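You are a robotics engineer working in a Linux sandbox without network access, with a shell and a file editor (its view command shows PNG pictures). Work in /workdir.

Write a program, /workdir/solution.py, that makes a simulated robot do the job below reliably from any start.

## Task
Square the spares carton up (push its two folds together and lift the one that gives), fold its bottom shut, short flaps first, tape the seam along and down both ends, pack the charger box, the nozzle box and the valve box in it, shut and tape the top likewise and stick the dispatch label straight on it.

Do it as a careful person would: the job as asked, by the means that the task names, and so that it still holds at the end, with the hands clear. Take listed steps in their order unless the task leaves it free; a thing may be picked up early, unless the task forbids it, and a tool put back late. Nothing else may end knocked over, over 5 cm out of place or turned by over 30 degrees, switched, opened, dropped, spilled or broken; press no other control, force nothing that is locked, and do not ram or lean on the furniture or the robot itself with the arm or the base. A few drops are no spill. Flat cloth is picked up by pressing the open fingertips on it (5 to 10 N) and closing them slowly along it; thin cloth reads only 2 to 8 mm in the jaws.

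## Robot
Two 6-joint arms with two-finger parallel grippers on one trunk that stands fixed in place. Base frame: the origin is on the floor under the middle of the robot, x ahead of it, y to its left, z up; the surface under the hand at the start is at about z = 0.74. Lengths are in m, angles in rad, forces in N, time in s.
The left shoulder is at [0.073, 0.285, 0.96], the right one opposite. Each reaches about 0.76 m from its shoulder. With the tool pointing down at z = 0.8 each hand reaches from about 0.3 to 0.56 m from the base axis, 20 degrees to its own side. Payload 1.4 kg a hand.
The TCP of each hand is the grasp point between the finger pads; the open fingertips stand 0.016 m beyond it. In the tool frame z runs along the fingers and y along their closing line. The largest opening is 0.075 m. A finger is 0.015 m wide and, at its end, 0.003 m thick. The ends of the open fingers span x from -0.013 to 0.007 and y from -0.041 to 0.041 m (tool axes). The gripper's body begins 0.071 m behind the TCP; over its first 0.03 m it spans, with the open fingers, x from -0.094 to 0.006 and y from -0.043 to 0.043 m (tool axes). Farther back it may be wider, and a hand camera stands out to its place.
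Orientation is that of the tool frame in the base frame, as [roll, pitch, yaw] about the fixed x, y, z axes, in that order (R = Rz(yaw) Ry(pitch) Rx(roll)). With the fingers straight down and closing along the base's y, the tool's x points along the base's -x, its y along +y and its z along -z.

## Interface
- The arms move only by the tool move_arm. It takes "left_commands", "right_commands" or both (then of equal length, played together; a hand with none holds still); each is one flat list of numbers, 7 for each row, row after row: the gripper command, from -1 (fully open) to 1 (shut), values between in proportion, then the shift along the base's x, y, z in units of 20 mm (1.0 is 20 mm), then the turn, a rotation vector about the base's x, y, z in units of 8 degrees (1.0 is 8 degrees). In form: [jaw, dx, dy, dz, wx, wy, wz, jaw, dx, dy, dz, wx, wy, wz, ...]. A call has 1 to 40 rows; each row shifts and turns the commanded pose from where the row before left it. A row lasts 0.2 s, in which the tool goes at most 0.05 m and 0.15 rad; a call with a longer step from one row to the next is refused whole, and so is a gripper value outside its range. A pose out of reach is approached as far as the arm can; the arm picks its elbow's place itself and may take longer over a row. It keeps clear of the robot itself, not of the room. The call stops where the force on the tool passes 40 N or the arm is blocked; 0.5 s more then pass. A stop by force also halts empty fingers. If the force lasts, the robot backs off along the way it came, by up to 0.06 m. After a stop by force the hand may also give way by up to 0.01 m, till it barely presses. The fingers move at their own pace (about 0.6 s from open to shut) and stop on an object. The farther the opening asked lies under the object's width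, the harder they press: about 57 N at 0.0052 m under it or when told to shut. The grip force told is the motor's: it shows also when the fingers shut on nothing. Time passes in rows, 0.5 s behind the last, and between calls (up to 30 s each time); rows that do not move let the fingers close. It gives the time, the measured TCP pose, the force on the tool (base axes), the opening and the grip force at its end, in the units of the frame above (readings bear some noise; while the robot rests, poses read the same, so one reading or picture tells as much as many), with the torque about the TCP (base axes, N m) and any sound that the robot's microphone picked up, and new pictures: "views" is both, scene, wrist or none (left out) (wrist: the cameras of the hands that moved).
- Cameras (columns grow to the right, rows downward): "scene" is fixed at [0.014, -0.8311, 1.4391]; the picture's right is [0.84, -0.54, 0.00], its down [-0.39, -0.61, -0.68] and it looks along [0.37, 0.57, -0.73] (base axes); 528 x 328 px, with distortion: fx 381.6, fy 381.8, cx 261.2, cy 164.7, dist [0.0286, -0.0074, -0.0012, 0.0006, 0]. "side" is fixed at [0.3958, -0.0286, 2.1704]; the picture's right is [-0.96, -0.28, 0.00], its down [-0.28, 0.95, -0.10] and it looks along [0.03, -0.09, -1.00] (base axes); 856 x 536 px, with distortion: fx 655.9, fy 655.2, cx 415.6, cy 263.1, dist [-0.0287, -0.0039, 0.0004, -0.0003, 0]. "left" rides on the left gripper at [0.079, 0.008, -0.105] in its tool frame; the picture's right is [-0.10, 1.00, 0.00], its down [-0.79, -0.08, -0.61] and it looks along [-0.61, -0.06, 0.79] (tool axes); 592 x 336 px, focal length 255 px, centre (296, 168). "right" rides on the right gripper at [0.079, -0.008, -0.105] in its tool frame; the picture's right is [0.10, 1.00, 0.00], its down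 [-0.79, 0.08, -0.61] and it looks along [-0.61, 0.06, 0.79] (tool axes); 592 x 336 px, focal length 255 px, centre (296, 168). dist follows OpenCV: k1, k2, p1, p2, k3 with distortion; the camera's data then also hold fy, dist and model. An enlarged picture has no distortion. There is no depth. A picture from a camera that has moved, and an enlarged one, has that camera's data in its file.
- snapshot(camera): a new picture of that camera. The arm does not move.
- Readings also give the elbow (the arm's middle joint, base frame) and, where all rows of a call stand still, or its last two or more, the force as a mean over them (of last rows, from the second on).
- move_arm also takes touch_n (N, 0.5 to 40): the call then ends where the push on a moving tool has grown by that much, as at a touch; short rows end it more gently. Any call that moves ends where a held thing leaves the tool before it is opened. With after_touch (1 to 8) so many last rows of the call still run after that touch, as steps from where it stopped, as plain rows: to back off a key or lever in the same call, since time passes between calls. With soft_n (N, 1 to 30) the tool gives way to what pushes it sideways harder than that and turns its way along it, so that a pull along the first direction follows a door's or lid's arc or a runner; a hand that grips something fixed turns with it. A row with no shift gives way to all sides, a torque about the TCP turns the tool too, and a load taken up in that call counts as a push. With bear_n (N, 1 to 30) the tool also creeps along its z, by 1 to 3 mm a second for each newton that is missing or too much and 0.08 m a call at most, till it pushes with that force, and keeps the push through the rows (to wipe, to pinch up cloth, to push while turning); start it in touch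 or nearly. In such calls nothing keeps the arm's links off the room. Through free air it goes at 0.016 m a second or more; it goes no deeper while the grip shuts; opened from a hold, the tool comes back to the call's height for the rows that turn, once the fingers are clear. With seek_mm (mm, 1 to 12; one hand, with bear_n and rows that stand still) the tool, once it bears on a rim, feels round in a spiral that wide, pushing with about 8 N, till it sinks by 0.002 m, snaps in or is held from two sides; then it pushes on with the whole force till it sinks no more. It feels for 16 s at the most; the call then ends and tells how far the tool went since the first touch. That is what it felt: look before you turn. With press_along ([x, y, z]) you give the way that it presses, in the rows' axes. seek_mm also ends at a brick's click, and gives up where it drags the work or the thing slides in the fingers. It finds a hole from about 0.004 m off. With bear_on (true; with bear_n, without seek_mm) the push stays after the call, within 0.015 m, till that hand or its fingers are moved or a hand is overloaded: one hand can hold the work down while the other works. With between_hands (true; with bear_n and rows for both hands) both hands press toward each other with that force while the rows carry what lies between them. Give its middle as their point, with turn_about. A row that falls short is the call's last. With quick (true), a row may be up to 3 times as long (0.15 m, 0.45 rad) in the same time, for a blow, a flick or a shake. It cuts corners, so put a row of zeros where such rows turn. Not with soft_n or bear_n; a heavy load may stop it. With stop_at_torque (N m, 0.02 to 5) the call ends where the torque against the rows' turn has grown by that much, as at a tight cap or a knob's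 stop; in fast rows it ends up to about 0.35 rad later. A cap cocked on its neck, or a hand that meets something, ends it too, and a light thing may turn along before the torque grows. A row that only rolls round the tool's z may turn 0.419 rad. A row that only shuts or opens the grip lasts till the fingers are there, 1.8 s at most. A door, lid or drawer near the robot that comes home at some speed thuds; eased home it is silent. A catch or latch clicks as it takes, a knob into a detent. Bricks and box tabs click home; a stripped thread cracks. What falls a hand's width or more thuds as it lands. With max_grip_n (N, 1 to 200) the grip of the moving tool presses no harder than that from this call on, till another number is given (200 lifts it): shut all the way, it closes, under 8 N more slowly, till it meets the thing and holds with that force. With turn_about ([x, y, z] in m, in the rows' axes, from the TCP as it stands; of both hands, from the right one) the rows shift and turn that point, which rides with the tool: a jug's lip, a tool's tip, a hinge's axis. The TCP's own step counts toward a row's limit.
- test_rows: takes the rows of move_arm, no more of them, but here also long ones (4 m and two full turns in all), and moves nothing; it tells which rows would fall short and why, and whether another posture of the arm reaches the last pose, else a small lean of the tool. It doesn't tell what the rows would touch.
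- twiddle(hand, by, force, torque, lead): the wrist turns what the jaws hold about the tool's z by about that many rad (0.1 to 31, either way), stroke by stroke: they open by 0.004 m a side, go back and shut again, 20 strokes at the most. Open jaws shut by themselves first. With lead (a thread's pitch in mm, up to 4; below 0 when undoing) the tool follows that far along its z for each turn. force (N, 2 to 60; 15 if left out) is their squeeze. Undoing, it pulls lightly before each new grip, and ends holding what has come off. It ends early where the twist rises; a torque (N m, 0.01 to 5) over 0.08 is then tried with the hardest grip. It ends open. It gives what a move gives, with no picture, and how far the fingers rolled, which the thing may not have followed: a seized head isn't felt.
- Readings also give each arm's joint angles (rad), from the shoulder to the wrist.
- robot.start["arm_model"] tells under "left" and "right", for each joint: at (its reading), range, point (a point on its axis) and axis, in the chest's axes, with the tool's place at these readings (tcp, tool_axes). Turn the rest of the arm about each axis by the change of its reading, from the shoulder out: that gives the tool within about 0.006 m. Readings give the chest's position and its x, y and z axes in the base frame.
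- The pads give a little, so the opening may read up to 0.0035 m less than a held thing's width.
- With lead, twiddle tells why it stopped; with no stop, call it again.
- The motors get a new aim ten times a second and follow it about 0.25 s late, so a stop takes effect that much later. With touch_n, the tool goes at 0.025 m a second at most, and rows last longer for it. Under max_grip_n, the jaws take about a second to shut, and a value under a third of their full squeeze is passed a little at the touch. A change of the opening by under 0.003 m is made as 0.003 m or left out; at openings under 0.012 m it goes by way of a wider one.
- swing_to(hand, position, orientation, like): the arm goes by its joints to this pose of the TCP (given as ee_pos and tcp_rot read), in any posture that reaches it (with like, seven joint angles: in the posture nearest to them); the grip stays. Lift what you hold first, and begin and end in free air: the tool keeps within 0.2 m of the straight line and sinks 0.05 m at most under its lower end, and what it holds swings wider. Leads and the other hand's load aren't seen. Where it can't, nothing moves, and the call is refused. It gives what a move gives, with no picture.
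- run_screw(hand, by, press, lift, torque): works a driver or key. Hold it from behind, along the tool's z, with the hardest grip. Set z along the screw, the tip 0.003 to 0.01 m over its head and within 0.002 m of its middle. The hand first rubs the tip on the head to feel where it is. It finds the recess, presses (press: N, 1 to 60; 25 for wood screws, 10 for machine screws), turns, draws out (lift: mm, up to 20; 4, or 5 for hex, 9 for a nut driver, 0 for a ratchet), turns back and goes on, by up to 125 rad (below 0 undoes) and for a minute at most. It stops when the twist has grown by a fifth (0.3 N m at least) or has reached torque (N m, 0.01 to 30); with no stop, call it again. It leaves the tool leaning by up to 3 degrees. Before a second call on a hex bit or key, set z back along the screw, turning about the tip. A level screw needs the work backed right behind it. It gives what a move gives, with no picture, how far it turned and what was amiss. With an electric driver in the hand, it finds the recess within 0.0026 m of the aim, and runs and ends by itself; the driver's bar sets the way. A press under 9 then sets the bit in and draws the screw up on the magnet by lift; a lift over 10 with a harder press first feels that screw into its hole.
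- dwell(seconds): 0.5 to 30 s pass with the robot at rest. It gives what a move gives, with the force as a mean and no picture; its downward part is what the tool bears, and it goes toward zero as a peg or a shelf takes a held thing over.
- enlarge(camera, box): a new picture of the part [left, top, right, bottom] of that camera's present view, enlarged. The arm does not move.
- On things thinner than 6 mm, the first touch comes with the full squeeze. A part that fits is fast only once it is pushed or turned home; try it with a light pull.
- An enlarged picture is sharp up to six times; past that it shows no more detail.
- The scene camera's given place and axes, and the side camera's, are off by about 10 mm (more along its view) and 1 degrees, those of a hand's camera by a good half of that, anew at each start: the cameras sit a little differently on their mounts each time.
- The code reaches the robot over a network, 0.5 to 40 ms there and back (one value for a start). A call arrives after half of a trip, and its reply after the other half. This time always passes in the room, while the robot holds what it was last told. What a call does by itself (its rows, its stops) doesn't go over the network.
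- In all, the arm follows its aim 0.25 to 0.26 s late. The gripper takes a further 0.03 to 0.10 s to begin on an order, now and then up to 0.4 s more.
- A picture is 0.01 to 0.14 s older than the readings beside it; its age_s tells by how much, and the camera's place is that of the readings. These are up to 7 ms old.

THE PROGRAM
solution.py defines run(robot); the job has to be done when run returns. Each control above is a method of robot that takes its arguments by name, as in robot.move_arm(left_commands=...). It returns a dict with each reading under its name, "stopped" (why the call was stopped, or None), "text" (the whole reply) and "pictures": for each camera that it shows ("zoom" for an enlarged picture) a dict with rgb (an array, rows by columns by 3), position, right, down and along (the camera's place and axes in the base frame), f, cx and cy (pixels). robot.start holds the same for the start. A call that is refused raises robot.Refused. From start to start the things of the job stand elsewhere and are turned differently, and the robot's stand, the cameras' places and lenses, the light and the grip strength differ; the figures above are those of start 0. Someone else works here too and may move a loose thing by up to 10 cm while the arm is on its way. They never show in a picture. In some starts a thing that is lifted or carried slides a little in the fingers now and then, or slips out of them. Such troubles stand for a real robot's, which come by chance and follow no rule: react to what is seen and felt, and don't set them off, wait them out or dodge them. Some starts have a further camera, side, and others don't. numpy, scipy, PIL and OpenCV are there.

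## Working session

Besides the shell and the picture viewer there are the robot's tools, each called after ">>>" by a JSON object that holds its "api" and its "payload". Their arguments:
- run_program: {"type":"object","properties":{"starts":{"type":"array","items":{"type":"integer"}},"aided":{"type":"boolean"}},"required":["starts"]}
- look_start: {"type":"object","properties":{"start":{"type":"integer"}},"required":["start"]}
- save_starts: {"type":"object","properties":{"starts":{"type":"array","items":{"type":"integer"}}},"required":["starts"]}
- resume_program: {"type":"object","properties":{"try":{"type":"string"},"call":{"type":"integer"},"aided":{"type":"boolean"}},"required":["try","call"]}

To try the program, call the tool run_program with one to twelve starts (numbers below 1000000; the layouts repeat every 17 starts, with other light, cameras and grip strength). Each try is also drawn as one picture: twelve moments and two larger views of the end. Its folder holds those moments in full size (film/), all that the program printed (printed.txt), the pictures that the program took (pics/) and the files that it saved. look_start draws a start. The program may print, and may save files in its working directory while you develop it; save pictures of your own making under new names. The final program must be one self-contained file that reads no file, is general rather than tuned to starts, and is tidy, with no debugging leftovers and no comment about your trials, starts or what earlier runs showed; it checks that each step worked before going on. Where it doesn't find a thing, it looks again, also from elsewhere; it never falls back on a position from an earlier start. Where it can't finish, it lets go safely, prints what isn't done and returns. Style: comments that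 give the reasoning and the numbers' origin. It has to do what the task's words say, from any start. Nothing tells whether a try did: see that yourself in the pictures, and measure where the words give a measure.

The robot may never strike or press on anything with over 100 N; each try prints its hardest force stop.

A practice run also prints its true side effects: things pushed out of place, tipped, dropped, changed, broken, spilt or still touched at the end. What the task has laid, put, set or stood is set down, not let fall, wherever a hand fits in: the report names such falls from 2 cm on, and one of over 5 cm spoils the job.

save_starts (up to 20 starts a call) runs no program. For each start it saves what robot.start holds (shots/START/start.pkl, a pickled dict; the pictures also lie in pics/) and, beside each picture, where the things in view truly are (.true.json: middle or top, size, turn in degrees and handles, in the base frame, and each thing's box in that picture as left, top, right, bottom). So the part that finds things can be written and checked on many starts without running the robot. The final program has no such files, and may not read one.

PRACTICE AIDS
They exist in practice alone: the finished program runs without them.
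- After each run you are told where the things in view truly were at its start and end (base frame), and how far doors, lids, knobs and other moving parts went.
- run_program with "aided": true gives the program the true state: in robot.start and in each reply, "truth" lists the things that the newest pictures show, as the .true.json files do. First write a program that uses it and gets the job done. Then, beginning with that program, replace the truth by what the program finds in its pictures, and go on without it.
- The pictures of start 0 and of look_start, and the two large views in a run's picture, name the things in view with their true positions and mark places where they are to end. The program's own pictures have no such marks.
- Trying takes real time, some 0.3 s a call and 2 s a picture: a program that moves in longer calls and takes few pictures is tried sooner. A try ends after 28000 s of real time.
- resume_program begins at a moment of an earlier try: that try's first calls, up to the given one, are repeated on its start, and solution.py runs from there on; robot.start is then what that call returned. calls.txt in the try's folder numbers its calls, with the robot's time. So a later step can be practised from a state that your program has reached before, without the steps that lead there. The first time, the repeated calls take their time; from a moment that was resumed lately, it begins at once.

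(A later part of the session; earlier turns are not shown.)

```bash
cd /workdir; cat dev/rig2.py | sed -n 110,255p; for r in 019 024 026 027 029 036; do echo "=== $r"; cat runs/${r}_start10/solution.py; done
```

```text
    lead=unit(lead); f=-Z*np.cos(D(lean))-lead*np.sin(D(lean)); l=lead*np.cos(D(lean))-Z*np.sin(D(lean))
    return np.column_stack([f,l,np.cross(f,l)])
def guntool(g,roller,G):
    gp,T=g.mem['grip']; return (np.asarray(roller)+G@(gp-ROLLER),G@T)
def gunnow(g):
    gp,T=g.mem['grip']; p,R=g.true('right'); G=R@T.T; return p+G@(ROLLER-gp),G
def pickgun(g,beta=25,f0=-0.058):
    h='right'
    t=g.things()['red tape gun']; a=D(t['yaw']); f=A(np.cos(a),np.sin(a),0); l=np.cross(-Z,f); c=np.array(t['centre'])
    G=np.column_stack([f,l,-Z]); gp=A(f0,0.0175,0.004); b=D(beta); T=frame(A(np.sin(b),0,np.cos(b)),x=-X)
    g.mem['grip']=(gp,T); p=c+G@gp; R=G@T; g.mem['gunhome']=(p,R)
    g.move(right=(p-R[:,2]*0.1,R,-0.5),joint=True,v=0.2)
    g.move(right=(p-R[:,2]*0.03,R)); g.move(right=(p,R),v=0.05)
    g.move(right=(p,R,1),hold=5)
    g.load[h]=(0.55,T.T@(A(0.015,0,0)-gp))
    g.move(right=(p+Z*0.12,R),v=0.08)
def pickrev(g,c,yaw,beta=15,f0=-0.048,turn=15):
    h='right'
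    def GG(a): f=A(np.cos(D(a)),np.sin(D(a)),0); return np.column_stack([f,np.cross(-Z,f),-Z])
    gp=A(f0,0.0175,0.002); b=D(beta); T=frame(A(np.sin(b),0,np.cos(b)),x=X)
    g.mem['grip']=(gp,T); p=np.array(c)+GG(yaw)@gp; R=GG(yaw+turn)@T; g.mem['gunhome']=(p,R)
    g.move(right=(p-R[:,2]*0.1,R,-0.7,np.zeros(3)),joint=True,v=0.2,quiet=True)
    g.move(right=(p-R[:,2]*0.03,R),quiet=True); g.move(right=(p,R),v=0.05)
    g.move(right=(p,R,1),hold=5)
    g.load[h]=(0.55,T.T@(A(0.015,0,0)-gp)); g.fpt[h]=T.T@(ROLLER-gp)
    g.move(right=(p+Z*0.12,R),v=0.08)
def gshow(g,tag=''):
    r,G=gunnow(g); t=g.things().get('red tape gun')
    g.log(tag,'roller',r,'axis',G[:,2],'lean %.0f'%np.degrees(np.arctan2(-G[2,1],-G[2,0])),'F',np.round(g.r['right_ft_force']).astype(int),'w%.1f'%(g.r['right_gripper_width']*1e3),'' if t is None else ('dtruth',np.round((np.array(t['centre'])-(r-G@ROLLER))*1e3)))
def lead_of(gam): return A(np.cos(D(gam)),np.sin(D(gam)),0)
PALM={'left':(60,-1,20),'right':(45,1,12)}
def palm(h,C,gam,t,half=0.1235,F=0,jaw=-1):
    inw,side,n0=PALM[h]; lead=lead_of(gam); w=np.cross(lead,Z); i=lead if h=='right' else -lead
    n=D(n0+t); z=i*np.sin(D(inw))+(w*np.cos(n)-Z*np.sin(n))*np.cos(D(inw)); R=frame(z,x=i*side)
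    edge=(0.007 if side>0 else -0.013)
    return (*tipose(C-i*half-R[:,0]*edge,R),jaw,i*F)
def cstate(g,tag=''):
    g.call('snapshot',camera='side'); g.truth(tag)
def body(yaw,t):
    u=A(np.cos(D(yaw)),np.sin(D(yaw)),0); w=np.cross(Z,u)
    return rot(-u,D(t))@np.column_stack([u,w,Z])
def flapgrip(s,al,side=-1,depth=0.019,half=0.1375):
    z=A(np.sin(D(al)),np.cos(D(al)),0); x=side*A(np.cos(D(al)),-np.sin(D(al)),0)
    return A(s,-half+depth,0.087),frame(z,x=x)
def standup(g,c0,y0,c1,y1,s=-0.04,al=58,t0=12,shots=False,up=0.1375,dn=0.1375):
    gp,T=flapgrip(s,al,half=up)
    def pose(t,lift=0.0):
        f=t/90; B=body(y0+(y1-y0)*f,t); hh=0.74+dn*np.sin(D(t))+0.0885*np.cos(D(t))+lift
        c=np.r_[np.array(c0[:2])*(1-f)+np.array(c1[:2])*f,hh]
        return c+B@gp,body(y0+(y1-y0)*f,t0+t*(90-t0)/90)@T
    p,R=pose(0); w=body(y0,0)[:,1]
    g.move(left=(p-w*0.06+Z*0.06,R,-1),joint=True,v=0.2,quiet=True)
    g.move(left=(p-w*0.06,R),quiet=True); g.move(left=(p,R),v=0.06)
    if shots: g.shot('pre',p)
    g.move(left=(p,R,1),hold=4)
    g.move(left=[pose(t,0.015) for t in range(5,46,10)],v=0.08,w=0.4)
    if shots: g.shot('45',p)
    g.move(left=[pose(t,0.015) for t in range(50,91,10)],v=0.08,w=0.4)
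    if shots: g.shot('90',p)
    p,R=pose(90); g.move(left=(p,R),v=0.04)
    g.move(left=(p,R,-0.2),hold=3); g.move(left=(p+Z*0.02-R[:,2]*0.06,R),v=0.08)
def axes(yaw):
    u=A(np.cos(D(yaw)),np.sin(D(yaw)),0); return u,np.cross(Z,u)
def foldR(h,yaw,lean=30,fwd=10):
    u,w=axes(yaw); i=u if h=='left' else -u
    return frame(-Z+i*np.tan(D(lean))+w*np.tan(D(fwd)),x=-i)
def shortpt(h,c,yaw,hz,phi,r,dw=0,off=0.008):
    u,w=axes(yaw); i=u if h=='left' else -u; a=D(phi)
    return A(c[0],c[1],hz)-i*0.1218+w*dw+r*(Z*np.cos(a)+i*np.sin(a))+off*(Z*np.sin(a)-i*np.cos(a))
def fR(h,yaw,lean,fwd,psi):
    u,w=axes(yaw); i=u if h=='left' else -u
    return frame(-Z+i*np.tan(D(lean))+w*np.tan(D(fwd)),x=-i*np.cos(D(psi))-w*np.sin(D(psi)))
def longpt(sg,c,yaw,hz,psi,r,du=0,off=0.008):
    """sg=-1 near flap, +1 far flap"""
    u,w=axes(yaw); i=-sg*w; a=D(psi)
    return A(c[0],c[1],hz)-i*0.0868+u*du+r*(Z*np.cos(a)+i*np.sin(a))+off*(Z*np.sin(a)-i*np.cos(a))
def cpose(g):
    g.call('snapshot',camera='side'); g.truth(); t=g.things().get('c inside')
    if t is None: return g.mem['cp']
    g.mem['cp']=(A(*t['top'][:2]),t['yaw']); return g.mem['cp']
def lR(yaw,az,tilt,psi=0):
    u,w=axes(yaw); d=u*np.cos(D(az))+w*np.sin(D(az)); z=d*np.sin(D(tilt))-Z*np.cos(D(tilt))
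    return frame(z,x=-d)@rot(Z,D(psi))
def jawfor(o): return 1-2*o/0.075
def foldlong(g,c,yaw,hz,shots=False,tilt=58,az=10,uhold=-0.06,Fh=16):
    u,w=axes(yaw); RL=lR(yaw,az,tilt); RR=lR(yaw,125,42); n=RL[:,1]*np.sign(RL[:,1]@w)
    def nrm(sg,psi): return -sg*w*np.cos(D(psi))-Z*np.sin(D(psi))
    def L(psi,o=0.035,du=-0.01,r=0.07,F=0,up=0):
        return (*tipose(longpt(1,c,yaw,hz,psi,r,du,0.004)-n*o/2+Z*up,RL),jawfor(o),F*nrm(1,psi))
    def Rr(psi,du=-0.01,r=0.07,F=0,up=0): return (*tipose(longpt(-1,c,yaw,hz,psi,r,du)+Z*up,RR),1,F*nrm(-1,psi))
    g.move(left=L(-12,0.05,up=0.05),right=Rr(-30,up=0.02),joint=True,quiet=True)
    g.move(left=L(-12,0.05),right=Rr(-15),v=0.08)
    if shots: g.shot('pre',A(*c,.95))
    g.move(left=[L(p,F=f) for p,f in((0,0),(15,1.5),(30,3),(40,4))],right=[Rr(p,F=f) for p,f in((0,0),(15,1.5),(30,3),(40,4))],v=0.05)
    if shots: g.shot('40',A(*c,.95))
    g.move(left=[L(p,du=d,F=5) for p,d in((42,-.015),(45,-.025),(50,-.04))],right=[Rr(p,du=d,F=f,r=r) for p,d,f,r in((55,0,5,.07),(72,.02,6,.065),(90,.04,9,.06))],v=0.05)
    if shots: g.shot('near',A(*c,.95))
    hold=(*tipose(A(*c,hz+0.008)+u*uhold,RL),-1,-Z*Fh)
    g.move(left=[L(62,du=uhold,F=6),L(72,0.075,du=uhold,F=7,r=.06),hold],v=0.05)
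    if shots: g.shot('both',A(*c,.95))
    g.move(right=[Rr(90,.04,.06),Rr(90,.06,.03,up=0.08)])
def foldlong(g,c,yaw,hz,shots=False,tilt=58,az=8,uhold=-0.05,Fh=13):
    u,w=axes(yaw); RL=lR(yaw,az,tilt); RR=lR(yaw,125,42)
    def nrm(sg,psi): return -sg*w*np.cos(D(psi))-Z*np.sin(D(psi))
    def L(psi,du=0,r=0.072,F=0,up=0,o=0): return (*tipose(longpt(1,c,yaw,hz,psi,r,du,0.007)+Z*up,RL),jawfor(o),F*nrm(1,psi))
    def Rr(psi,du=0,r=0.072,F=0,up=0): return (*tipose(longpt(-1,c,yaw,hz,psi,r,du,0.009)+Z*up,RR),1,F*nrm(-1,psi))
    g.move(left=L(-20,up=0.05),right=Rr(-30,up=0.02),joint=True,quiet=True)
    g.move(left=L(-20),right=Rr(-20),v=0.08); g.trim('left','right')
    if shots: g.shot('pre',A(*c,.95))
    seq=((0,0,0),(10,4,0),(20,6,0),(35,6,0),(50,6,0))
    g.move(left=[L(p,F=f) for p,f,d in seq],right=[Rr(p,F=f) for p,f,d in seq],v=0.05)
    if shots: g.shot('50',A(*c,.95))
    seq=((62,6,.015),(76,7,.03),(90,8,.04))
    g.move(left=[L(p,-d,F=f,r=.067) for p,f,d in seq],right=[Rr(p,d,F=f,r=.067) for p,f,d in seq],v=0.05)
    if shots: g.shot('90',A(*c,.95))
    def hold(F,up=0): return (*tipose(A(*c,hz+0.008+up)+u*uhold,RL),jawfor(0.04),-Z*F)
    g.move(left=[L(84,-.04,F=5,r=.067),hold(5,0.006),hold(Fh)],v=0.03)
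    if shots: g.shot('both',A(*c,.95))
    g.move(right=[Rr(90,.04,.06),Rr(90,.06,.03,up=0.08)])
def fest(g,h):
    """force on the tool point from the joints' lag behind the command (friction of known direction removed)"""
    qc=kin.ik(h,*g.cmd[h])[0]; q=g.qm(h); p,R,pts,ax=kin.chain(h,q)
    tau=(qc-q-LAG*g.dir[h]-g.bias[h])*KP
    if g.load[h] is not None:
        m,c=g.load[h]; tau=tau-np.einsum('ij,ij->i',ax,np.cross(p+R@c-pts,Z*9.8*m))
    Jm=np.cross(ax,p+R@g.fpt[h]-pts); W=1/(LAG*KP)
    return np.linalg.lstsq(Jm*W[:,None],tau*W,rcond=None)[0]
def tshow(g,c,yaw,tag=''):
    u,w=axes(yaw); r,G=gunnow(g); d=r-A(*c,.93); F=fest(g,'right'); FL=fest(g,'left')
    g.log(tag,'roller s %.0f w %.0f z %.0f'%(-d@u*1e3,d@w*1e3,d[2]*1e3),'lean %.0f'%np.degrees(np.arctan2(G[:,0]@u,-G[2,0])),'push lead %.1f w %.1f z %.1f'%(-F@u,F@w,F[2]),'left z %.1f'%FL[2])
def gunfit(g,G0=None):
    from scipy.optimize import least_squares
    t=g.things().get('red tape gun')
    if t is None: return None
    if G0 is None: G0=gunnow(g)[1]
    c=np.array(t['centre']); d=np.array(t['handles'][0])-c
    def res(x):
        G=Rot.from_rotvec(x).as_matrix()@G0; hz=np.hypot(G[0,0],G[1,0])
        return np.r_[(G@A(-.0935,.0175,0)-d)/.0005,(np.degrees(np.arccos(-G[2,2]))-t['tilt'])/.3,((np.degrees(np.arctan2(G[1,0],G[0,0]))-t['yaw']+180)%360-180)/.3*hz]
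    r=least_squares(res,np.zeros(3)); return c,Rot.from_rotvec(r.x).as_matrix()@G0,r.cost
def regrip(g):
    o=gunfit(g)
    if o is None: g.log('no gun'); return
    c,G,cost=o; p,R=g.true('right'); T0=g.mem['grip'][1]; gp=G.T@(p-c); T=G.T@R
    g.log('regrip gp',gp*1e3,'turn',np.round(np.degrees(rv(T@T0.T)),1),'cost %.1f'%cost)
    g.mem['grip']=(gp,T); g.fpt['right']=T.T@(ROLLER-gp)
=== 019
import sys; sys.path.insert(0,'/workdir/dev')
from rig2 import *
def run(robot):
    g=Rig2(robot,10,'/workdir/runs/017_start10/state_54.pkl')
    c,u,w=g.mem['c']; c=A(0.451,-0.145,0.74)
    def lw(tag):
        g.call('snapshot',camera='side'); T=g.things(); g.log(tag,[(n,t['now']) for n,t in T.items() if 'wall' in n][:1],[T['c'][k] for k in('centre','yaw','tilt')] if 'c' in T else '')
    P1=c+0.12*u-0.01*w
    def RR(th): return rot(w,D(min(th,90)*0.3))@rot(u,D(10+min(th,90)*0.2))@frame(-Z,x=-w)
    def arc(th,r=0.17):
        return (*tipose(P1+r*(u*np.cos(D(th))+Z*np.sin(D(th)))+u*0.006-Z*(0.008+min(th,90)*0.0001),RR(th)),None,np.zeros(3))
    g.move(right=[arc(15),arc(30),arc(45),arc(60),arc(75),arc(90),arc(100)],v=0.1,quiet=True); lw('100')
    RL=frame(A(0.5,-0.6,-0.7),x=-Z)
    def top(th,dz=0): return (*tipose(c+u*0.08+0.17*(u*np.cos(D(th))+Z*np.sin(D(th)))+Z*(0.007+dz)-w*0.02,RL),1,-Z*(4 if dz==0 else 0))
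    def side(th): return (*tipose(P1+0.15*(u*np.cos(D(th))+Z*np.sin(D(th)))+u*0.004,RR(th)),None,np.zeros(3))
    g.move(right=[(*tipose(P1+0.145*(u*np.cos(D(103))+Z*np.sin(D(103)))+u*0.004,RR(90)),None,-Z*1)],v=0.02); lw('pre')
    p,R=g.des['left']; g.move(left=[(p-u*0.03+Z*0.03,R,1,np.zeros(3)),(p-u*0.09+Z*0.2,RL)],quiet=True); lw('left off')
    T=g.things(); th=[t['now'] for n,t in T.items() if 'right wall' in n or 'left wall' in n][0]; c=A(*T['c']['centre'][:2],0.74) if 'c' in T else c
    g.move(left=[top(th,0.04)],quiet=True); g.move(left=[top(th)],v=0.04); lw('left on')
    p,R=g.des['right']; g.move(right=[(p+u*0.1,R,1,np.zeros(3))],quiet=True); g.park('right'); lw('right off')
    for t1 in(130,150,165):
        g.move(left=[top(t) for t in np.linspace(th,t1,6)],v=0.06); lw('top'); th=100
        g.shot('top%d'%t1,c+Z*0.08,0.25,('scene',))
        g.move(left=[top(t) for t in np.linspace(t1,100,6)],v=0.06,quiet=True); lw('back')
        if t1>130:
            g.move(left=top(100,0.04),v=0.03,hold=5,quiet=True); lw('free'); T=g.things()
            th=[t['now'] for n,t in T.items() if 'right wall' in n or 'left wall' in n][0]; c=A(*T['c']['centre'][:2],0.74) if 'c' in T else c
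            g.shot('free',c+Z*0.08,0.25,('scene',))
            if t1<160: g.move(left=[top(th,0.03),top(th)],v=0.05)
=== 024
import sys; sys.path.insert(0,'/workdir/dev')
from rig2 import *
def run(robot):
    g=Rig2(robot,10,'/workdir/runs/019_start10/state_88.pkl')
    g.move(left=(g.des['left'][0]+A(-.05,.05,.03),None,-1,np.zeros(3)))
    standup(g,(0.444,-0.168),-94,(0.43,-0.2),-78,shots=True)
    g.shot('end',A(.43,-.2,.9))
=== 026
import sys; sys.path.insert(0,'/workdir/dev')
from rig2 import *
def run(robot):
    g=Rig2(robot,10,'/workdir/runs/024_start10/state_106.pkl')
    c=A(.437,-.191); yaw=-77; hz=.924; H=('left','right')
    R={'left':fR('left',yaw,42,5,10),'right':fR('right',yaw,30,25,60)}
    def P(h,phi):
        r=np.interp(phi,(45,135),(.07,.05)); dw=np.interp(phi,(45,90),(.02,.005))*(1 if h=='right' else -1)
        return (*tipose(shortpt(h,c,yaw,hz,phi,r,dw),R[h]),1)
    g.move(left=(g.des['left'][0]+A(-.02,.08,.02),None,1),quiet=True)
    g.move(**{h:(P(h,-35)[0]+Z*0.02,R[h],1) for h in H},joint=True)
    g.move(**{h:P(h,-35) for h in H})
    g.shot('pre',A(*c,.95))
    for a,b in((0,30),(40,60),(70,90),(100,120),(130,145)):
        g.move(**{h:[P(h,p) for p in range(a,b+1,10)] for h in H},v=0.06)
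        g.shot(str(b),A(*c,.95))
    g.move(**{h:[P(h,p) for p in (120,100,80,60)] for h in H},v=0.06); cstate(g)
    g.move(**{h:(g.des[h][0]-R[h][:,2]*0.06,None) for h in H},v=0.1)
    g.shot('end',A(*c,.95))
=== 027
import sys; sys.path.insert(0,'/workdir/dev')
from rig2 import *
def run(robot):
    g=Rig2(robot,10,'/workdir/runs/026_start10/state_131.pkl')
    c=A(.428,-.2015); yaw=-64; hz=.924; H=('left','right'); u,w=axes(yaw)
    R={'left':fR('left',yaw,36,5,10),'right':fR('right',yaw,25,20,55)}
    def P(h,phi,F=0):
        i=u if h=='left' else -u
        return (*tipose(shortpt(h,c,yaw,hz,phi,0.06,0),R[h]),1,F*(i*np.cos(D(phi))-Z*np.sin(D(phi))))
    g.move(**{h:P(h,40) for h in H})
    g.move(**{h:[P(h,p,np.interp(p,(55,110),(0,5))) for p in range(50,141,10)] for h in H},v=0.06)
    g.shot('140',A(*c,.95))
    g.move(**{h:P(h,145,9) for h in H},v=0.06); cstate(g)
    g.call('dwell',seconds=5); cstate(g)
    g.move(**{h:[P(h,p) for p in (130,100,80,60)] for h in H},v=0.06); cstate(g)
    g.move(**{h:(g.des[h][0]-R[h][:,2]*0.08,None) for h in H},v=0.1); cstate(g)
    g.call('dwell',seconds=10)
    g.shot('end',A(*c,.95))
=== 029
import sys; sys.path.insert(0,'/workdir/dev')
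from rig2 import *
def run(robot):
    g=Rig2(robot,10,'/workdir/runs/027_start10/state_141.pkl')
    c=A(.429,-.2); yaw=-64; hz=.928; u,w=axes(yaw)
    g.move(left=(g.des['left'][0]-u*0.08+Z*0.04,None),right=(g.des['right'][0]+u*0.1,lR(yaw,125,42)),quiet=True)
    g.move(left=(g.des['left'][0]+Z*0.06,lR(yaw,10,58)),right=(g.des['right'][0]-w*0.13,None),quiet=True)
    foldlong(g,c,yaw,hz,True)
    g.shot('end',A(*c,.95))
=== 036
import sys; sys.path.insert(0,'/workdir/dev')
from rig2 import *
def run(robot):
    g=Rig2(robot,10,'/workdir/runs/032_start10/state_180.pkl')
    c=A(.430,-.198); yaw=-64; hz=.928; u,w=axes(yaw); lead=-u; top=A(*c,.93)
    g.bias['right']*=0
    def P(s,dz,lam,F=None): return (*guntool(g,top+lead*s+Z*dz,gunR(lead,lam)),1,np.zeros(3) if F is None else F)
    def Lh(du,F,up=0): return (*tipose(top+u*du+Z*(0.006+up),lR(yaw,8,50)),jawfor(0.04),-Z*F)
    def sh(n,s=0): g.shot(n,top+lead*s,.13); regrip(g); tshow(g,c,yaw,n)
    def st(n): cstate(g); regrip(g); tshow(g,c,yaw,n)
    st('start')
    g.move(left=[Lh(.04,1,.008),Lh(-.06,1,.008),Lh(-.06,9)],v=0.05,quiet=True)
    g.move(right=P(-.16,-0.05,-12),v=0.08,quiet=True); st('pre')
    g.move(right=[P(-.138,-.05,-12),P(-.1355,-.05,-12,lead*5)],v=0.03,hold=2,quiet=True); st('press')
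    g.move(right=P(-.1355,-.025,-8,lead*4+Z),v=0.03,quiet=True); st('up')
    g.move(right=[P(-.1355,-.008,-2,lead*3+Z),P(-.133,.008,2,lead*2+Z),P(-.12,.012,5,lead*1-Z*2),P(-.10,.012,8,lead*1-Z*5)],v=0.03,quiet=True); sh('corner',-.05)
    g.move(right=P(-.03,.012,8,-Z*6+lead),v=0.04,quiet=True); sh('roll',-.05)
    g.move(left=[Lh(-.06,0,.02),Lh(-.25,0,.05)],v=0.1,quiet=True); g.park('left'); st('away')
    g.move(right=P(.06,.012,50,-Z*6+lead),v=0.04,w=.4,quiet=True); sh('roll2',.05)
    g.move(right=P(.11,.012,70,-Z*3+lead),v=0.04,w=.4,quiet=True); st('edge')
    g.move(right=[P(.13,.014,75),P(.145,.005,80),P(.14,-.015,80)],v=0.03,w=.4,quiet=True); sh('beyond',.1)
    g.move(right=[P(.1355,-.02,80,-lead*2),P(.1355,-.06,80,-lead*3-Z)],v=0.03,w=.4,quiet=True); sh('wall',.1)
    for lam in (65,55,45):
        g.move(right=P(.1355,-.065,lam,-lead*3-Z*1),v=0.03,w=.3,quiet=True); sh('cut%d'%lam,.1)
    g.move(right=P(.2,-.03,45),v=0.05,quiet=True); sh('off',.1)
```

```bash
cd /workdir; sed -n 1,110p dev/rig2.py | cut -c1-220; for r in 015 016; do echo "=== $r"; cat runs/${r}_start10/solution.py; done; cat runs/040_start*/log.txt | cut -c1-250
```

```text
from base import *
import kin
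def fkx(h,q,x):
    sg=1 if h=='right' else -1
    q=q+x['off']; dp=x['dp'].reshape(6,3)
    if 'E' not in x: x['E']=Rot.from_rotvec(x['dr'].reshape(6,3)).as_matrix()
    E=x['E']
    p=A(.06,-sg*.3,.96)+dp[0]; R=E[0]@kin.Rz(sg*q[0])
    p=p+R@(A(.02,0,0)+dp[1]); R=R@E[1]@kin.Ry(q[1])
    p=p+R@(A(0,0,.264)+dp[2]); R=R@E[2]@kin.Ry(q[2]-np.pi/2)
    p=p+R@(A(.245,0,.06)+dp[3]); R=R@E[3]@kin.Ry(q[3])
    p=p+R@(A(.074,0,0)+dp[4]); R=R@E[4]@kin.Rz(-sg*(q[4]-np.pi/2))
    p=p+R@dp[5]; R=R@E[5]@kin.Rx(sg*q[5])
    return p+R@A(.1663,0,-.044),R@kin.TOOL
LAG=A(.006,.013,.013,.017,.017,.016)
KP=A(80,80,80,10,10,10)
class Rig2(Rig):
    def __init__(s,robot,layout,state=None):
        s.des=None; s.F={h:np.zeros(3) for h in('left','right')}; s.fpt={h:A(0,0,TIP) for h in s.F}
        Rig.__init__(s,robot,state)
        cal=pickle.load(open('/workdir/dev/cal.pkl','rb')); s.cal={h:cal[(layout,h)] for h in s.cmd}
        if s.des is None:
            s.des={h:s.true(h) for h in s.cmd}; s.dir={h:np.zeros(6) for h in s.cmd}; s.bias={h:np.zeros(6) for h in s.cmd}
            s.qd={h:s.qm(h) for h in s.cmd}; s.load={h:None for h in s.cmd}
    def save(s):
        pickle.dump({k:getattr(s,k) for k in('cmd','jaw','mem','cams','model','n','des','dir','bias','qd','load','F','fpt')},open(f'state_{s.n}.pkl','wb'))
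    def qm(s,h): return kin.ik(h,*s.pose(h))[0]
    def true(s,h): return fkx(h,s.qm(h),s.cal[h])
    def toq(s,h,p,R):
        pr,Rr=p,R
        for _ in range(3):
            q,sl=kin.ik(h,pr,Rr); pt,Rt=fkx(h,q,s.cal[h]); pn,Rn=kin.fk(h,q); pr=p+pn-pt; Rr=R@Rt.T@Rn
        return kin.ik(h,pr,Rr)
    def show(s,h,tag=''):
        p,R=s.true(h); c,C=s.des[h]
        s.log(tag,h[0],p,'err',np.round((p-c)*1e3).astype(int),'deg',np.round(np.degrees(rv(R@C.T)),1),'F',np.round(s.r[h+'_ft_force']).astype(int),'w%.1f'%(s.r[h+'_gripper_width']*1e3),'q',np.round(s.q(h),2))
    def qcmd(s,h,q,F=None):
        q2=q+LAG*s.dir[h]+s.bias[h]
        if s.load[h] is not None:
            m,c=s.load[h]; p,R,pts,ax=kin.chain(h,q)
            q2=q2+np.einsum('ij,ij->i',ax,np.cross(p+R@c-pts,Z*9.8*m))/KP
        if F is not None and F.any():
            p,R,pts,ax=kin.chain(h,q); q2=q2+np.einsum('ij,ij->i',ax,np.cross(p+R@s.fpt[h]-pts,F))/KP
        return np.clip(q2,kin.LIM[:,0]+.005,kin.LIM[:,1]-.005)
    def move(s,left=None,right=None,v=0.15,w=0.6,hold=0,tag='',joint=False,quiet=False,**kw):
        way={h:(x if isinstance(x,list) else [x]) for h,x in(('left',left),('right',right)) if x is not None}
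        n=max(len(x) for x in way.values()); path={h:[] for h in way}
        cur={h:s.des[h] for h in way}; jaw=dict(s.jaw); warn=set(); F0=dict(s.F); F1=dict(s.F)
        for i in range(n):
            seg={}; k=1
            for h,x in way.items():
                t=x[min(i,len(x)-1)]
                p=cur[h][0] if t[0] is None else np.array(t[0],float); R=cur[h][1] if t[1] is None else t[1]
                if len(t)>2 and t[2] is not None: jaw[h]=t[2]
                F0[h]=F1[h]
                if len(t)>3 and t[3] is not None: F1[h]=np.array(t[3],float); k=max(k,int(np.linalg.norm(F1[h]-F0[h])/4))
                seg[h]=(cur[h],(p,R),p-cur[h][0],rv(R@cur[h][1].T)); cur[h]=(p,R)
                k=max(k,int(np.ceil(max(np.linalg.norm(seg[h][2])/(v*.2),np.linalg.norm(seg[h][3])/(w*.2))-1e-6)))
            for h in way:
                a,b,dp,dr=seg[h]
                if joint: qa,qb=s.toq(h,*a)[0],s.toq(h,*b)[0]
                for j in range(1,k+1):
                    if joint: q=qa+(qb-qa)*j/k; pose=fkx(h,q,s.cal[h])
                    else:
                        pose=(a[0]+dp*j/k,Rot.from_rotvec(dr*j/k).as_matrix()@a[1]); q,sl=s.toq(h,*pose)
                        if sl<0: warn.add(h+' reach')
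                    for jj in np.where(kin.margin(q)<0)[0]: warn.add(f'{h} J{jj+1}')
                    path[h].append((q,pose,jaw[h],F0[h]+(F1[h]-F0[h])*j/k))
        if warn: s.log('WARN',warn)
        for h in way: path[h]+=[path[h][-1]]*hold
        rows={h:[] for h in way}; st=[]; cmd=dict(s.cmd)
        for i in range(len(next(iter(path.values())))):
            d={}
            for h in way:
                q,pose,jw,s.F[h]=path[h][i]
                s.dir[h]=np.clip(s.dir[h]+(q-s.qd[h])/0.003,-1,1); s.qd[h]=q
                p,R=kin.fk(h,s.qcmd(h,q,s.F[h])); d[h]=(p-cmd[h][0],rv(R@cmd[h][1].T))
            k=int(np.ceil(max(1,*[max(np.linalg.norm(a)/.049,np.linalg.norm(b)/.148) for a,b in d.values()])))
            for j in range(k):
                for h in way:
                    rows[h].append([path[h][i][2],*(d[h][0]/k/.02),*(d[h][1]/k/D(8))])
                    cmd[h]=(cmd[h][0]+d[h][0]/k,Rot.from_rotvec(d[h][1]/k).as_matrix()@cmd[h][1])
                st.append(dict(cmd))
        m=len(st)
        for a in range(0,m,40):
            r=s.call('move_arm',**{h+'_commands':[float(x) for row in rows[h][a:a+40] for x in row] for h in way},**kw)
            for h in way: s.cmd[h]=st[min(a+40,m)-1][h]; s.jaw[h]=rows[h][min(a+40,m)-1][0]; s.des[h]=cur[h]
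            extra=[l for l in r['text'].split('\n') if not l.startswith(('left_','right_','time_s','chest','left joints','right joints','stops so far','stopped in'))]
            if extra: s.log('TEXT',extra)
            if r['stopped']:
                s.log('STOP',r['stopped'][:70])
                for h in s.cmd: s.cmd[h]=s.pose(h); s.des[h]=s.true(h); s.qd[h]=s.qm(h); s.dir[h]*=0; s.F[h]=np.zeros(3)
                break
        if not quiet:
            for h in way: s.show(h,tag)
        s.save()
        return r
    def trim(s,*hs):
        for h in hs: s.bias[h]=s.bias[h]-(s.qm(h)-s.qd[h])
        for h in hs:
            e=s.qd[h]-s.qm(h); flip=(np.abs(e)>0.004)&(e*s.dir[h]<0)
            s.dir[h][flip]=np.sign(e[flip]); s.bias[h][flip]-=e[flip]*0.5
        return s.move(**{h:(None,None) for h in hs},tag='trim')
    def resync(s,h):
        p,R=s.pose(h); s.swing(h,p+Z*0.01,R); s.qd[h]=kin.ik(h,*s.cmd[h])[0]; s.des[h]=fkx(h,s.qd[h],s.cal[h]); s.bias[h]=np.zeros(6); s.dir[h]=np.zeros(6)
    def park(s,h,q=(-.7,-.3,2.0,1.2,1.57,0)): s.move(**{h:fkx(h,np.array(q),s.cal[h])},joint=True,v=0.2,w=0.7,quiet=True)
ROLLER=A(0.136,0.053,0)
def gunR(lead,lean):
    """gun axes (f,l,axis) for travel direction lead (horizontal); lean 0: points down, 90: points against the travel"""
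    lead=unit(lead); f=-Z*np.cos(D(lean))-lead*np.sin(D(lean)); l=lead*np.cos(D(lean))-Z*np.sin(D(lean))
=== 015
import sys; sys.path.insert(0,'/workdir/dev')
from rig2 import *
def run(robot):
    g=Rig2(robot,10)
    def where():
        g.call('snapshot',camera='side'); T=g.things()
        t=T.get('c') or T['c front bottom flap']; a=D(T['c']['yaw']); u=A(np.cos(a),np.sin(a),0); w=np.cross(Z,u); c=np.array(t['centre']); c[2]=TABLE
        return c,u,w,T
    first=True
    for ll,lr in((-5,10),(10,0),(-15,-10),(40,25)):
        c,u,w,T=where(); g.mem['c']=(c,u,w)
        P0=c-0.122*u-0.01*w; P1=c+0.12*u-0.01*w
        RL=rot(w,D(-ll))@rot(u,D(30))@frame(-Z,x=-w)
        RR=rot(w,D(lr))@rot(u,D(10))@frame(-Z,x=-w)
        g.log('VARIANT',ll,lr,RL[:,2],RR[:,2])
        tl=P0-u*0.015; tr=P1+u*0.19
        g.move(left=(*tipose(tl+Z*0.06,RL),1,np.zeros(3)),right=(*tipose(tr+Z*0.06,RR),1,np.zeros(3)),joint=first,v=0.2,quiet=True); first=False
        g.move(left=tipose(tl+Z*0.0,RL),right=tipose(tr-Z*0.002,RR),v=0.06,quiet=True)
        g.move(left=(*tipose(P0-u*0.004,RL),None,u*6-Z*4),right=(*tipose(P1+u*0.176-Z*0.002,RR),None,-u*6),v=0.03,quiet=True)
        for F in(10,17,24,30):
            r=g.move(left=(*tipose(P0-u*0.004,RL),None,u*F-Z*5),right=(*tipose(P1+u*0.176+Z*0.02,RR),None,-u*F+Z*F*.05),v=0.03,hold=2,quiet=F<20)
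            T=where()[3]; lw=T.get('c left wall',{'now':2})['now']; g.log('F',F,lw,T['c']['tilt'])
            if lw>5: g.shot('open',c+u*0.08,0.22); return
            if r['stopped']: break
        g.shot('v%d %d'%(ll,lr),c+u*0.08,0.22,('scene',))
        g.move(left=(*tipose(P0-u*0.004,RL),None,u*3),right=(*tipose(P1+u*0.176,RR),None,-u*3),v=0.05,quiet=True)
        g.move(left=(*tipose(tl-u*0.01+Z*0.005,RL),1,np.zeros(3)),right=(*tipose(tr+Z*0.005,RR),1,np.zeros(3)),v=0.1,quiet=True)
        g.move(left=tipose(tl+Z*0.06,RL),right=tipose(tr+Z*0.06,RR),v=0.2,quiet=True)
=== 016
import sys; sys.path.insert(0,'/workdir/dev')
from rig2 import *
def run(robot):
    g=Rig2(robot,10,'/workdir/runs/015_start10/state_26.pkl')
    c,u,w=g.mem['c']; c=A(0.445,-0.142,0.74)
    P0=c-0.122*u-0.01*w; P1=c+0.12*u-0.01*w
    RL=rot(w,D(-10))@rot(u,D(30))@frame(-Z,x=-w); RL2=rot(w,D(-35))@rot(u,D(20))@frame(-Z,x=-w)
    def RR(th): return rot(w,D(th*0.3))@rot(u,D(10+th*0.2))@frame(-Z,x=-w)
    def arc(th,F): 
        return (*tipose(P1+0.17*(u*np.cos(D(th))+Z*np.sin(D(th)))+u*0.006-Z*(0.008+th*0.0001),RR(th)),None,-u*F)
    def lw():
        g.call('snapshot',camera='side'); g.truth()
    g.move(left=(*tipose(P0-u*0.004,RL),None,u*10-Z*3),right=arc(9,10),v=0.03); lw()
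    g.move(left=[(*tipose(P0-u*0.004,RL),None,u*7-Z*3),(*tipose(P0-u*0.004,RL2),None,u*3-Z*3)],right=[arc(15,7),arc(30,4)],v=0.05); lw()
    g.move(right=[arc(45,3),arc(60,2),arc(75,1),arc(90,1)],v=0.08); g.shot('90',c+Z*0.08,0.22)
    g.move(right=[arc(60,0)],v=0.08); lw()
    g.move(right=[arc(90,1),arc(105,1)],v=0.08); lw()
    g.move(right=[arc(75,0),arc(60,0)],v=0.08); lw()
    g.call('dwell',seconds=10); g.shot('back',c+Z*0.08,0.22)
[68 116s] fee 16,3,1(0.55 154) lea 20,0,-0(0.46 185) cha 15,3,-0(0.69 330) noz 12,5,1(0.62 110) val 13,3,-1(0.65 91) 0.22600000000000015 14.048634917
[68 116s] [ 0.352 -0.354  0.747] -80.27027984679161 (0.322, -0.272, 0.742, -80.0, 0)
[72 126s] [array([ 0.004, -0.   ,  0.002]), array([ 0.002,  0.   , -0.001])]
[73 128s] press [(array([0.007, 0.   , 0.006]), array([-0.714, -0.522, -5.196])), (array([0.004, 0.   , 0.006]), array([-0.5  , -0.356, -7.099]))]
[74 130s] drag [(array([-0.006, -0.02 ,  0.004]), array([ 0.324,  4.244, -1.986])), (array([-0.012, -0.015,  0.008]), array([ 1.564,  2.8  , -7.423]))]
[77 131s] want [0.024 0.032 0.   ] 2.2702798467916097 got [0.001 0.002 0.   ] 0.31769092372277896 0.8803088803088803 (0.323, -0.271, 0.742, -80.0, 0)
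[79 133s] [array([ 0.003, -0.006,  0.007]), array([ 0.003, -0.003, -0.   ])]
[80 135s] press [(array([ 0.002, -0.004,  0.003]), array([-0.104,  0.133, -8.151])), (array([ 0.002, -0.003,  0.007]), array([ -0.247,   0.19 , -11.554]))]
[81 137s] drag [(array([0.019, 0.025, 0.003]), array([ -1.384,  -5.511, -12.584])), (array([0.028, 0.026, 0.008]), array([ -3.855,  -5.589, -11.893]))]
[84 138s] want [-0.024 -0.032 -0.   ] -2.2702798467916097 got [-0.001 -0.001  0.   ] -0.1789316913697121 0.8812949640287769 (0.323, -0.271, 0.742, -80.0, 0)
[81 130s] gun -3,6,1(0.68 295) fee -9,4,-0(0.55 216) lea 2,5,0(0.36 254) cha -9,6,0(0.64 115) noz -9,4,-0(0.67 243) val -13,5,-1(0.47 63) 0.25000000000000017 16.611222485
[81 130s] [ 0.435 -0.216  0.747] -90.05904876585547 (0.445, -0.135, 0.742, -90.0, 0)
[85 140s] [array([0.001, 0.   , 0.002]), array([ 0.002,  0.001, -0.   ])]
[86 142s] press [(array([0.002, 0.   , 0.004]), array([ 0.203, -0.528, -5.177])), (array([0.003, 0.002, 0.004]), array([-0.289, -0.365, -5.495]))]
[87 144s] drag [(array([0.021, 0.022, 0.004]), array([-1.593, -3.954, -6.357])), (array([-0.01 ,  0.022,  0.005]), array([ 0.938, -3.738, -6.697]))]
[90 145s] want [-0.005 -0.034  0.   ] 12.059048765855465 got [-0.001 -0.001  0.   ] 0.7860120907510009 0.8867924528301887 (0.443, -0.136, 0.742, -89.0, 0)
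[92 147s] [array([ 0.001, -0.001, -0.001]), array([ 0.004, -0.   , -0.   ])]
[93 149s] press [(array([-0.001, -0.002,  0.002]), array([ 0.436, -0.131, -8.672])), (array([ 0.006, -0.002,  0.004]), array([-0.687,  0.224, -9.389]))]
[94 151s] drag [(array([-0.023, -0.022,  0.002]), array([ 2.927,  2.773, -8.199])), (array([ 0.02 , -0.027,  0.005]), array([-1.659,  4.757, -8.529]))]
[97 152s] want [ 0.005  0.034 -0.   ] -12.059048765855465 got [0.    0.002 0.   ] -0.35508346298104243 0.9032258064516129 (0.444, -0.134, 0.742, -90.0, 0)
[68 113s] gun 2,2,1(0.61 170) fee -5,2,0(0.52 336) cha -4,2,1(0.68 391) noz -4,3,2(0.67 107) val -4,1,-0(0.42 221) 0.25400000000000017 13.947358508
[68 113s] [ 0.497 -0.243  0.747] -0.47144080997932747 (0.416, -0.243, 0.742, -1.0, 0)
[72 125s] [array([-0.001,  0.002, -0.001]), array([-0.002,  0.001, -0.005])]
[73 126s] press [(array([ 0.001, -0.001,  0.005]), array([ 0.628, -1.409, -5.948])), (array([-0.002,  0.003,  0.003]), array([ 0.178, -0.468, -4.675]))]
[74 128s] drag [(array([ 0.008, -0.009,  0.006]), array([-2.559,  4.32 , -0.869])), (array([0.024, 0.019, 0.004]), array([-3.464, -2.397, -1.955]))]
[77 129s] want [-0.04  -0.004  0.   ] -15.0 got [-0. -0.  0.] -0.15534332870823409 0.8949152542372881 (0.416, -0.244, 0.742, -1.0, 0)
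[79 131s] [array([ 0.003, -0.002,  0.002]), array([-0.003, -0.001,  0.001])]
[80 133s] press [(array([ 0.002, -0.003,  0.004]), array([ 0.632, -1.165, -8.545])), (array([-0.004, -0.   ,  0.001]), array([ 0.509, -0.113, -8.99 ]))]
[81 135s]    [] stopped in row 7 (left hand): the force on the tool passed its limit at 98 N (the readings are from after the stop) (forearm on the other arm); the commanded pose is now the measured one
[80 138s] gun 14,8,2(0.78 349) fee 2,7,1(0.37 174) cha -2,5,-0(0.65 408) noz 3,6,0(0.66 210) val 0,7,0(0.52 85) 0.23000000000000015 16.934281873
[80 138s] [ 0.501 -0.314  0.747] -89.52491879867753 (0.495, -0.235, 0.742, -90.0, 0)
[84 149s] [array([0.002, 0.   , 0.   ]), array([0.002, 0.   , 0.001])]
[85 151s] press [(array([ 0.003,  0.003, -0.   ]), array([-0.236, -0.48 , -3.948])), (array([ 0.003, -0.001,  0.007]), array([-0.131, -0.036, -6.029]))]
[86 153s] drag [(array([ 0.012, -0.003,  0.001]), array([-3.179,  3.368, -1.216])), (array([ 0.014, -0.025,  0.007]), array([-0.542,  3.568, -5.252]))]
[89 154s] want [-0.03   0.027  0.   ] 11.524918798677533 got [-0.001  0.001  0.   ] 0.38428555459070424 0.8721311475409836 (0.495, -0.235, 0.742, -90.0, 0)
[91 156s] [array([-0.002, -0.   , -0.   ]), array([ 0.001, -0.003,  0.001])]
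[92 158s] press [(array([-0.003, -0.001, -0.002]), array([ 0.472, -0.207, -7.859])), (array([ 0.003, -0.004,  0.006]), array([-0.087,  0.401, -9.741]))]
```

```bash
cd /workdir; cat dev/survey.py; python3 dev/survey.py; ls pics; cat dev/layouts.py; python3 dev/layouts.py
```

```text
import sys; sys.path.insert(0,'/workdir/dev')
from base import *
S=400
def ortho(pic,z=0.74):
    xs=np.arange(0.9,0.1,-1/S); ys=np.arange(0.4,-0.85,-1/S); YY,XX=np.meshgrid(ys,xs)
    uv=project(pic,np.c_[XX.ravel(),YY.ravel(),np.full(XX.size,z)]).astype(np.float32).reshape(*XX.shape,2)
    return cv2.remap(np.asarray(pic['rgb']),uv[...,0],uv[...,1],cv2.INTER_LINEAR)
def px(x,y): return int((0.4-y)*S),int((0.9-x)*S)
ims=[]
for s in range(17):
    st=pickle.load(open(f'shots/{s}/start.pkl','rb')); im=ortho(st['pictures']['side'])[:,:,::-1].copy()
    for x in np.arange(.2,.85,.1): cv2.line(im,px(x,.4),px(x,-.85),(255,255,255) if abs(x-.3)<.01 or abs(x-.6)<.01 else (130,130,130),1)
    for y in np.arange(-.8,.4,.2): cv2.line(im,px(.1,y),px(.9,y),(255,255,255) if abs(y)<.01 else (130,130,130),1)
    cv2.putText(im,str(s),(4,24),0,0.9,(0,255,255),2); ims.append(im)
ims.append(ims[0]*0)
cv2.imwrite('pics/a.png',np.vstack([np.hstack(ims[i:i+3]) for i in range(0,18,3)]))
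a.png
gun.png
layouts.png
s31.png
s32.png
scene_a.png
sheet.png
side_a.png
side_b.png
import json,glob,numpy as np,cv2
ims=[]
for s in range(17):
    T={}
    for f in glob.glob(f'/workdir/shots/{s}/pics/*.true.json'):
        t=json.load(open(f))
        for x in (t if isinstance(t,list) else t['things']): T[x['name']]=x
    im=np.full((300,400,3),255,np.uint8)
    def P(p): return (int(200-(p[1]+0.18)*330),int(290-p[0]*330))
    def rect(c,yaw,a,b,col,off=(0,0)):
        u=np.array([np.cos(np.radians(yaw)),np.sin(np.radians(yaw))]); v=np.array([-u[1],u[0]]); c=np.array(c[:2])+u*off[0]+v*off[1]
        cv2.polylines(im,[np.array([P(c+u*i*a/2+v*j*b/2) for i,j in((1,1),(1,-1),(-1,-1),(-1,1))])],True,col,1)
    if 'spares carton' not in T: T['spares carton']=dict(centre=[0,0,0],yaw=0); print(s,'no carton')
    c=T['spares carton']; rect(c['centre'],c['yaw'],.41,.276,(0,90,160),(0.085,0)); rect(c['centre'],c['yaw'],.24,.1,(0,90,160))
    for n,a,b,col in(('charger box',.105,.055,(255,0,0)),('nozzle box',.085,.045,(0,128,255)),('valve box',.05,.07,(90,90,90))):
        if n in T: rect(T[n]['centre'],T[n]['yaw'],a,b,col)
    for n in T:
        if 'feeder' in n or 'dispenser' in n: rect(T[n]['centre'],T[n]['yaw'],.12,.118,(0,0,0))
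    if 'dispatch label' in T: l=T['dispatch label']; rect(l['centre'],l['yaw'],.076,.114,(200,0,200)); rect(l['centre'],l['yaw'],.12,.118,(0,0,0),(0,0.026))
    if 'red tape gun' in T: l=T['red tape gun']; rect(l['centre'],l['yaw'],.31,.13,(0,0,255))
    for y in(.3,-.3): cv2.circle(im,P((.06,y)),8,(0,0,0),-1)
    cv2.putText(im,str(s),(4,14),0,.5,(0,0,0))
    ims.append(im)
ims.append(np.zeros_like(ims[0]))
cv2.imwrite('/workdir/pics/layouts.png',np.vstack([np.hstack(ims[i:i+3]) for i in range(0,18,3)]))
print(list(T))
4 no carton
5 no carton
['spares carton', 'charger box', 'spares carton inside', 'nozzle box', 'valve box', 'dispatch label', 'spares carton left bottom flap', 'spares carton front bottom flap', 'spares carton left wall', 'spares carton back bottom flap', 'spares carton back wall', 'spares carton left top flap', 'spares carton right bottom flap', 'spares carton front top flap', 'spares carton back top flap', 'red tape gun']
```

```bash
cd /workdir; python3 dev/survey.py; python3 -c "
import cv2; im=cv2.imread('pics/a.png'); print(im.shape)"
```

```text
(1920, 1500, 3)
```

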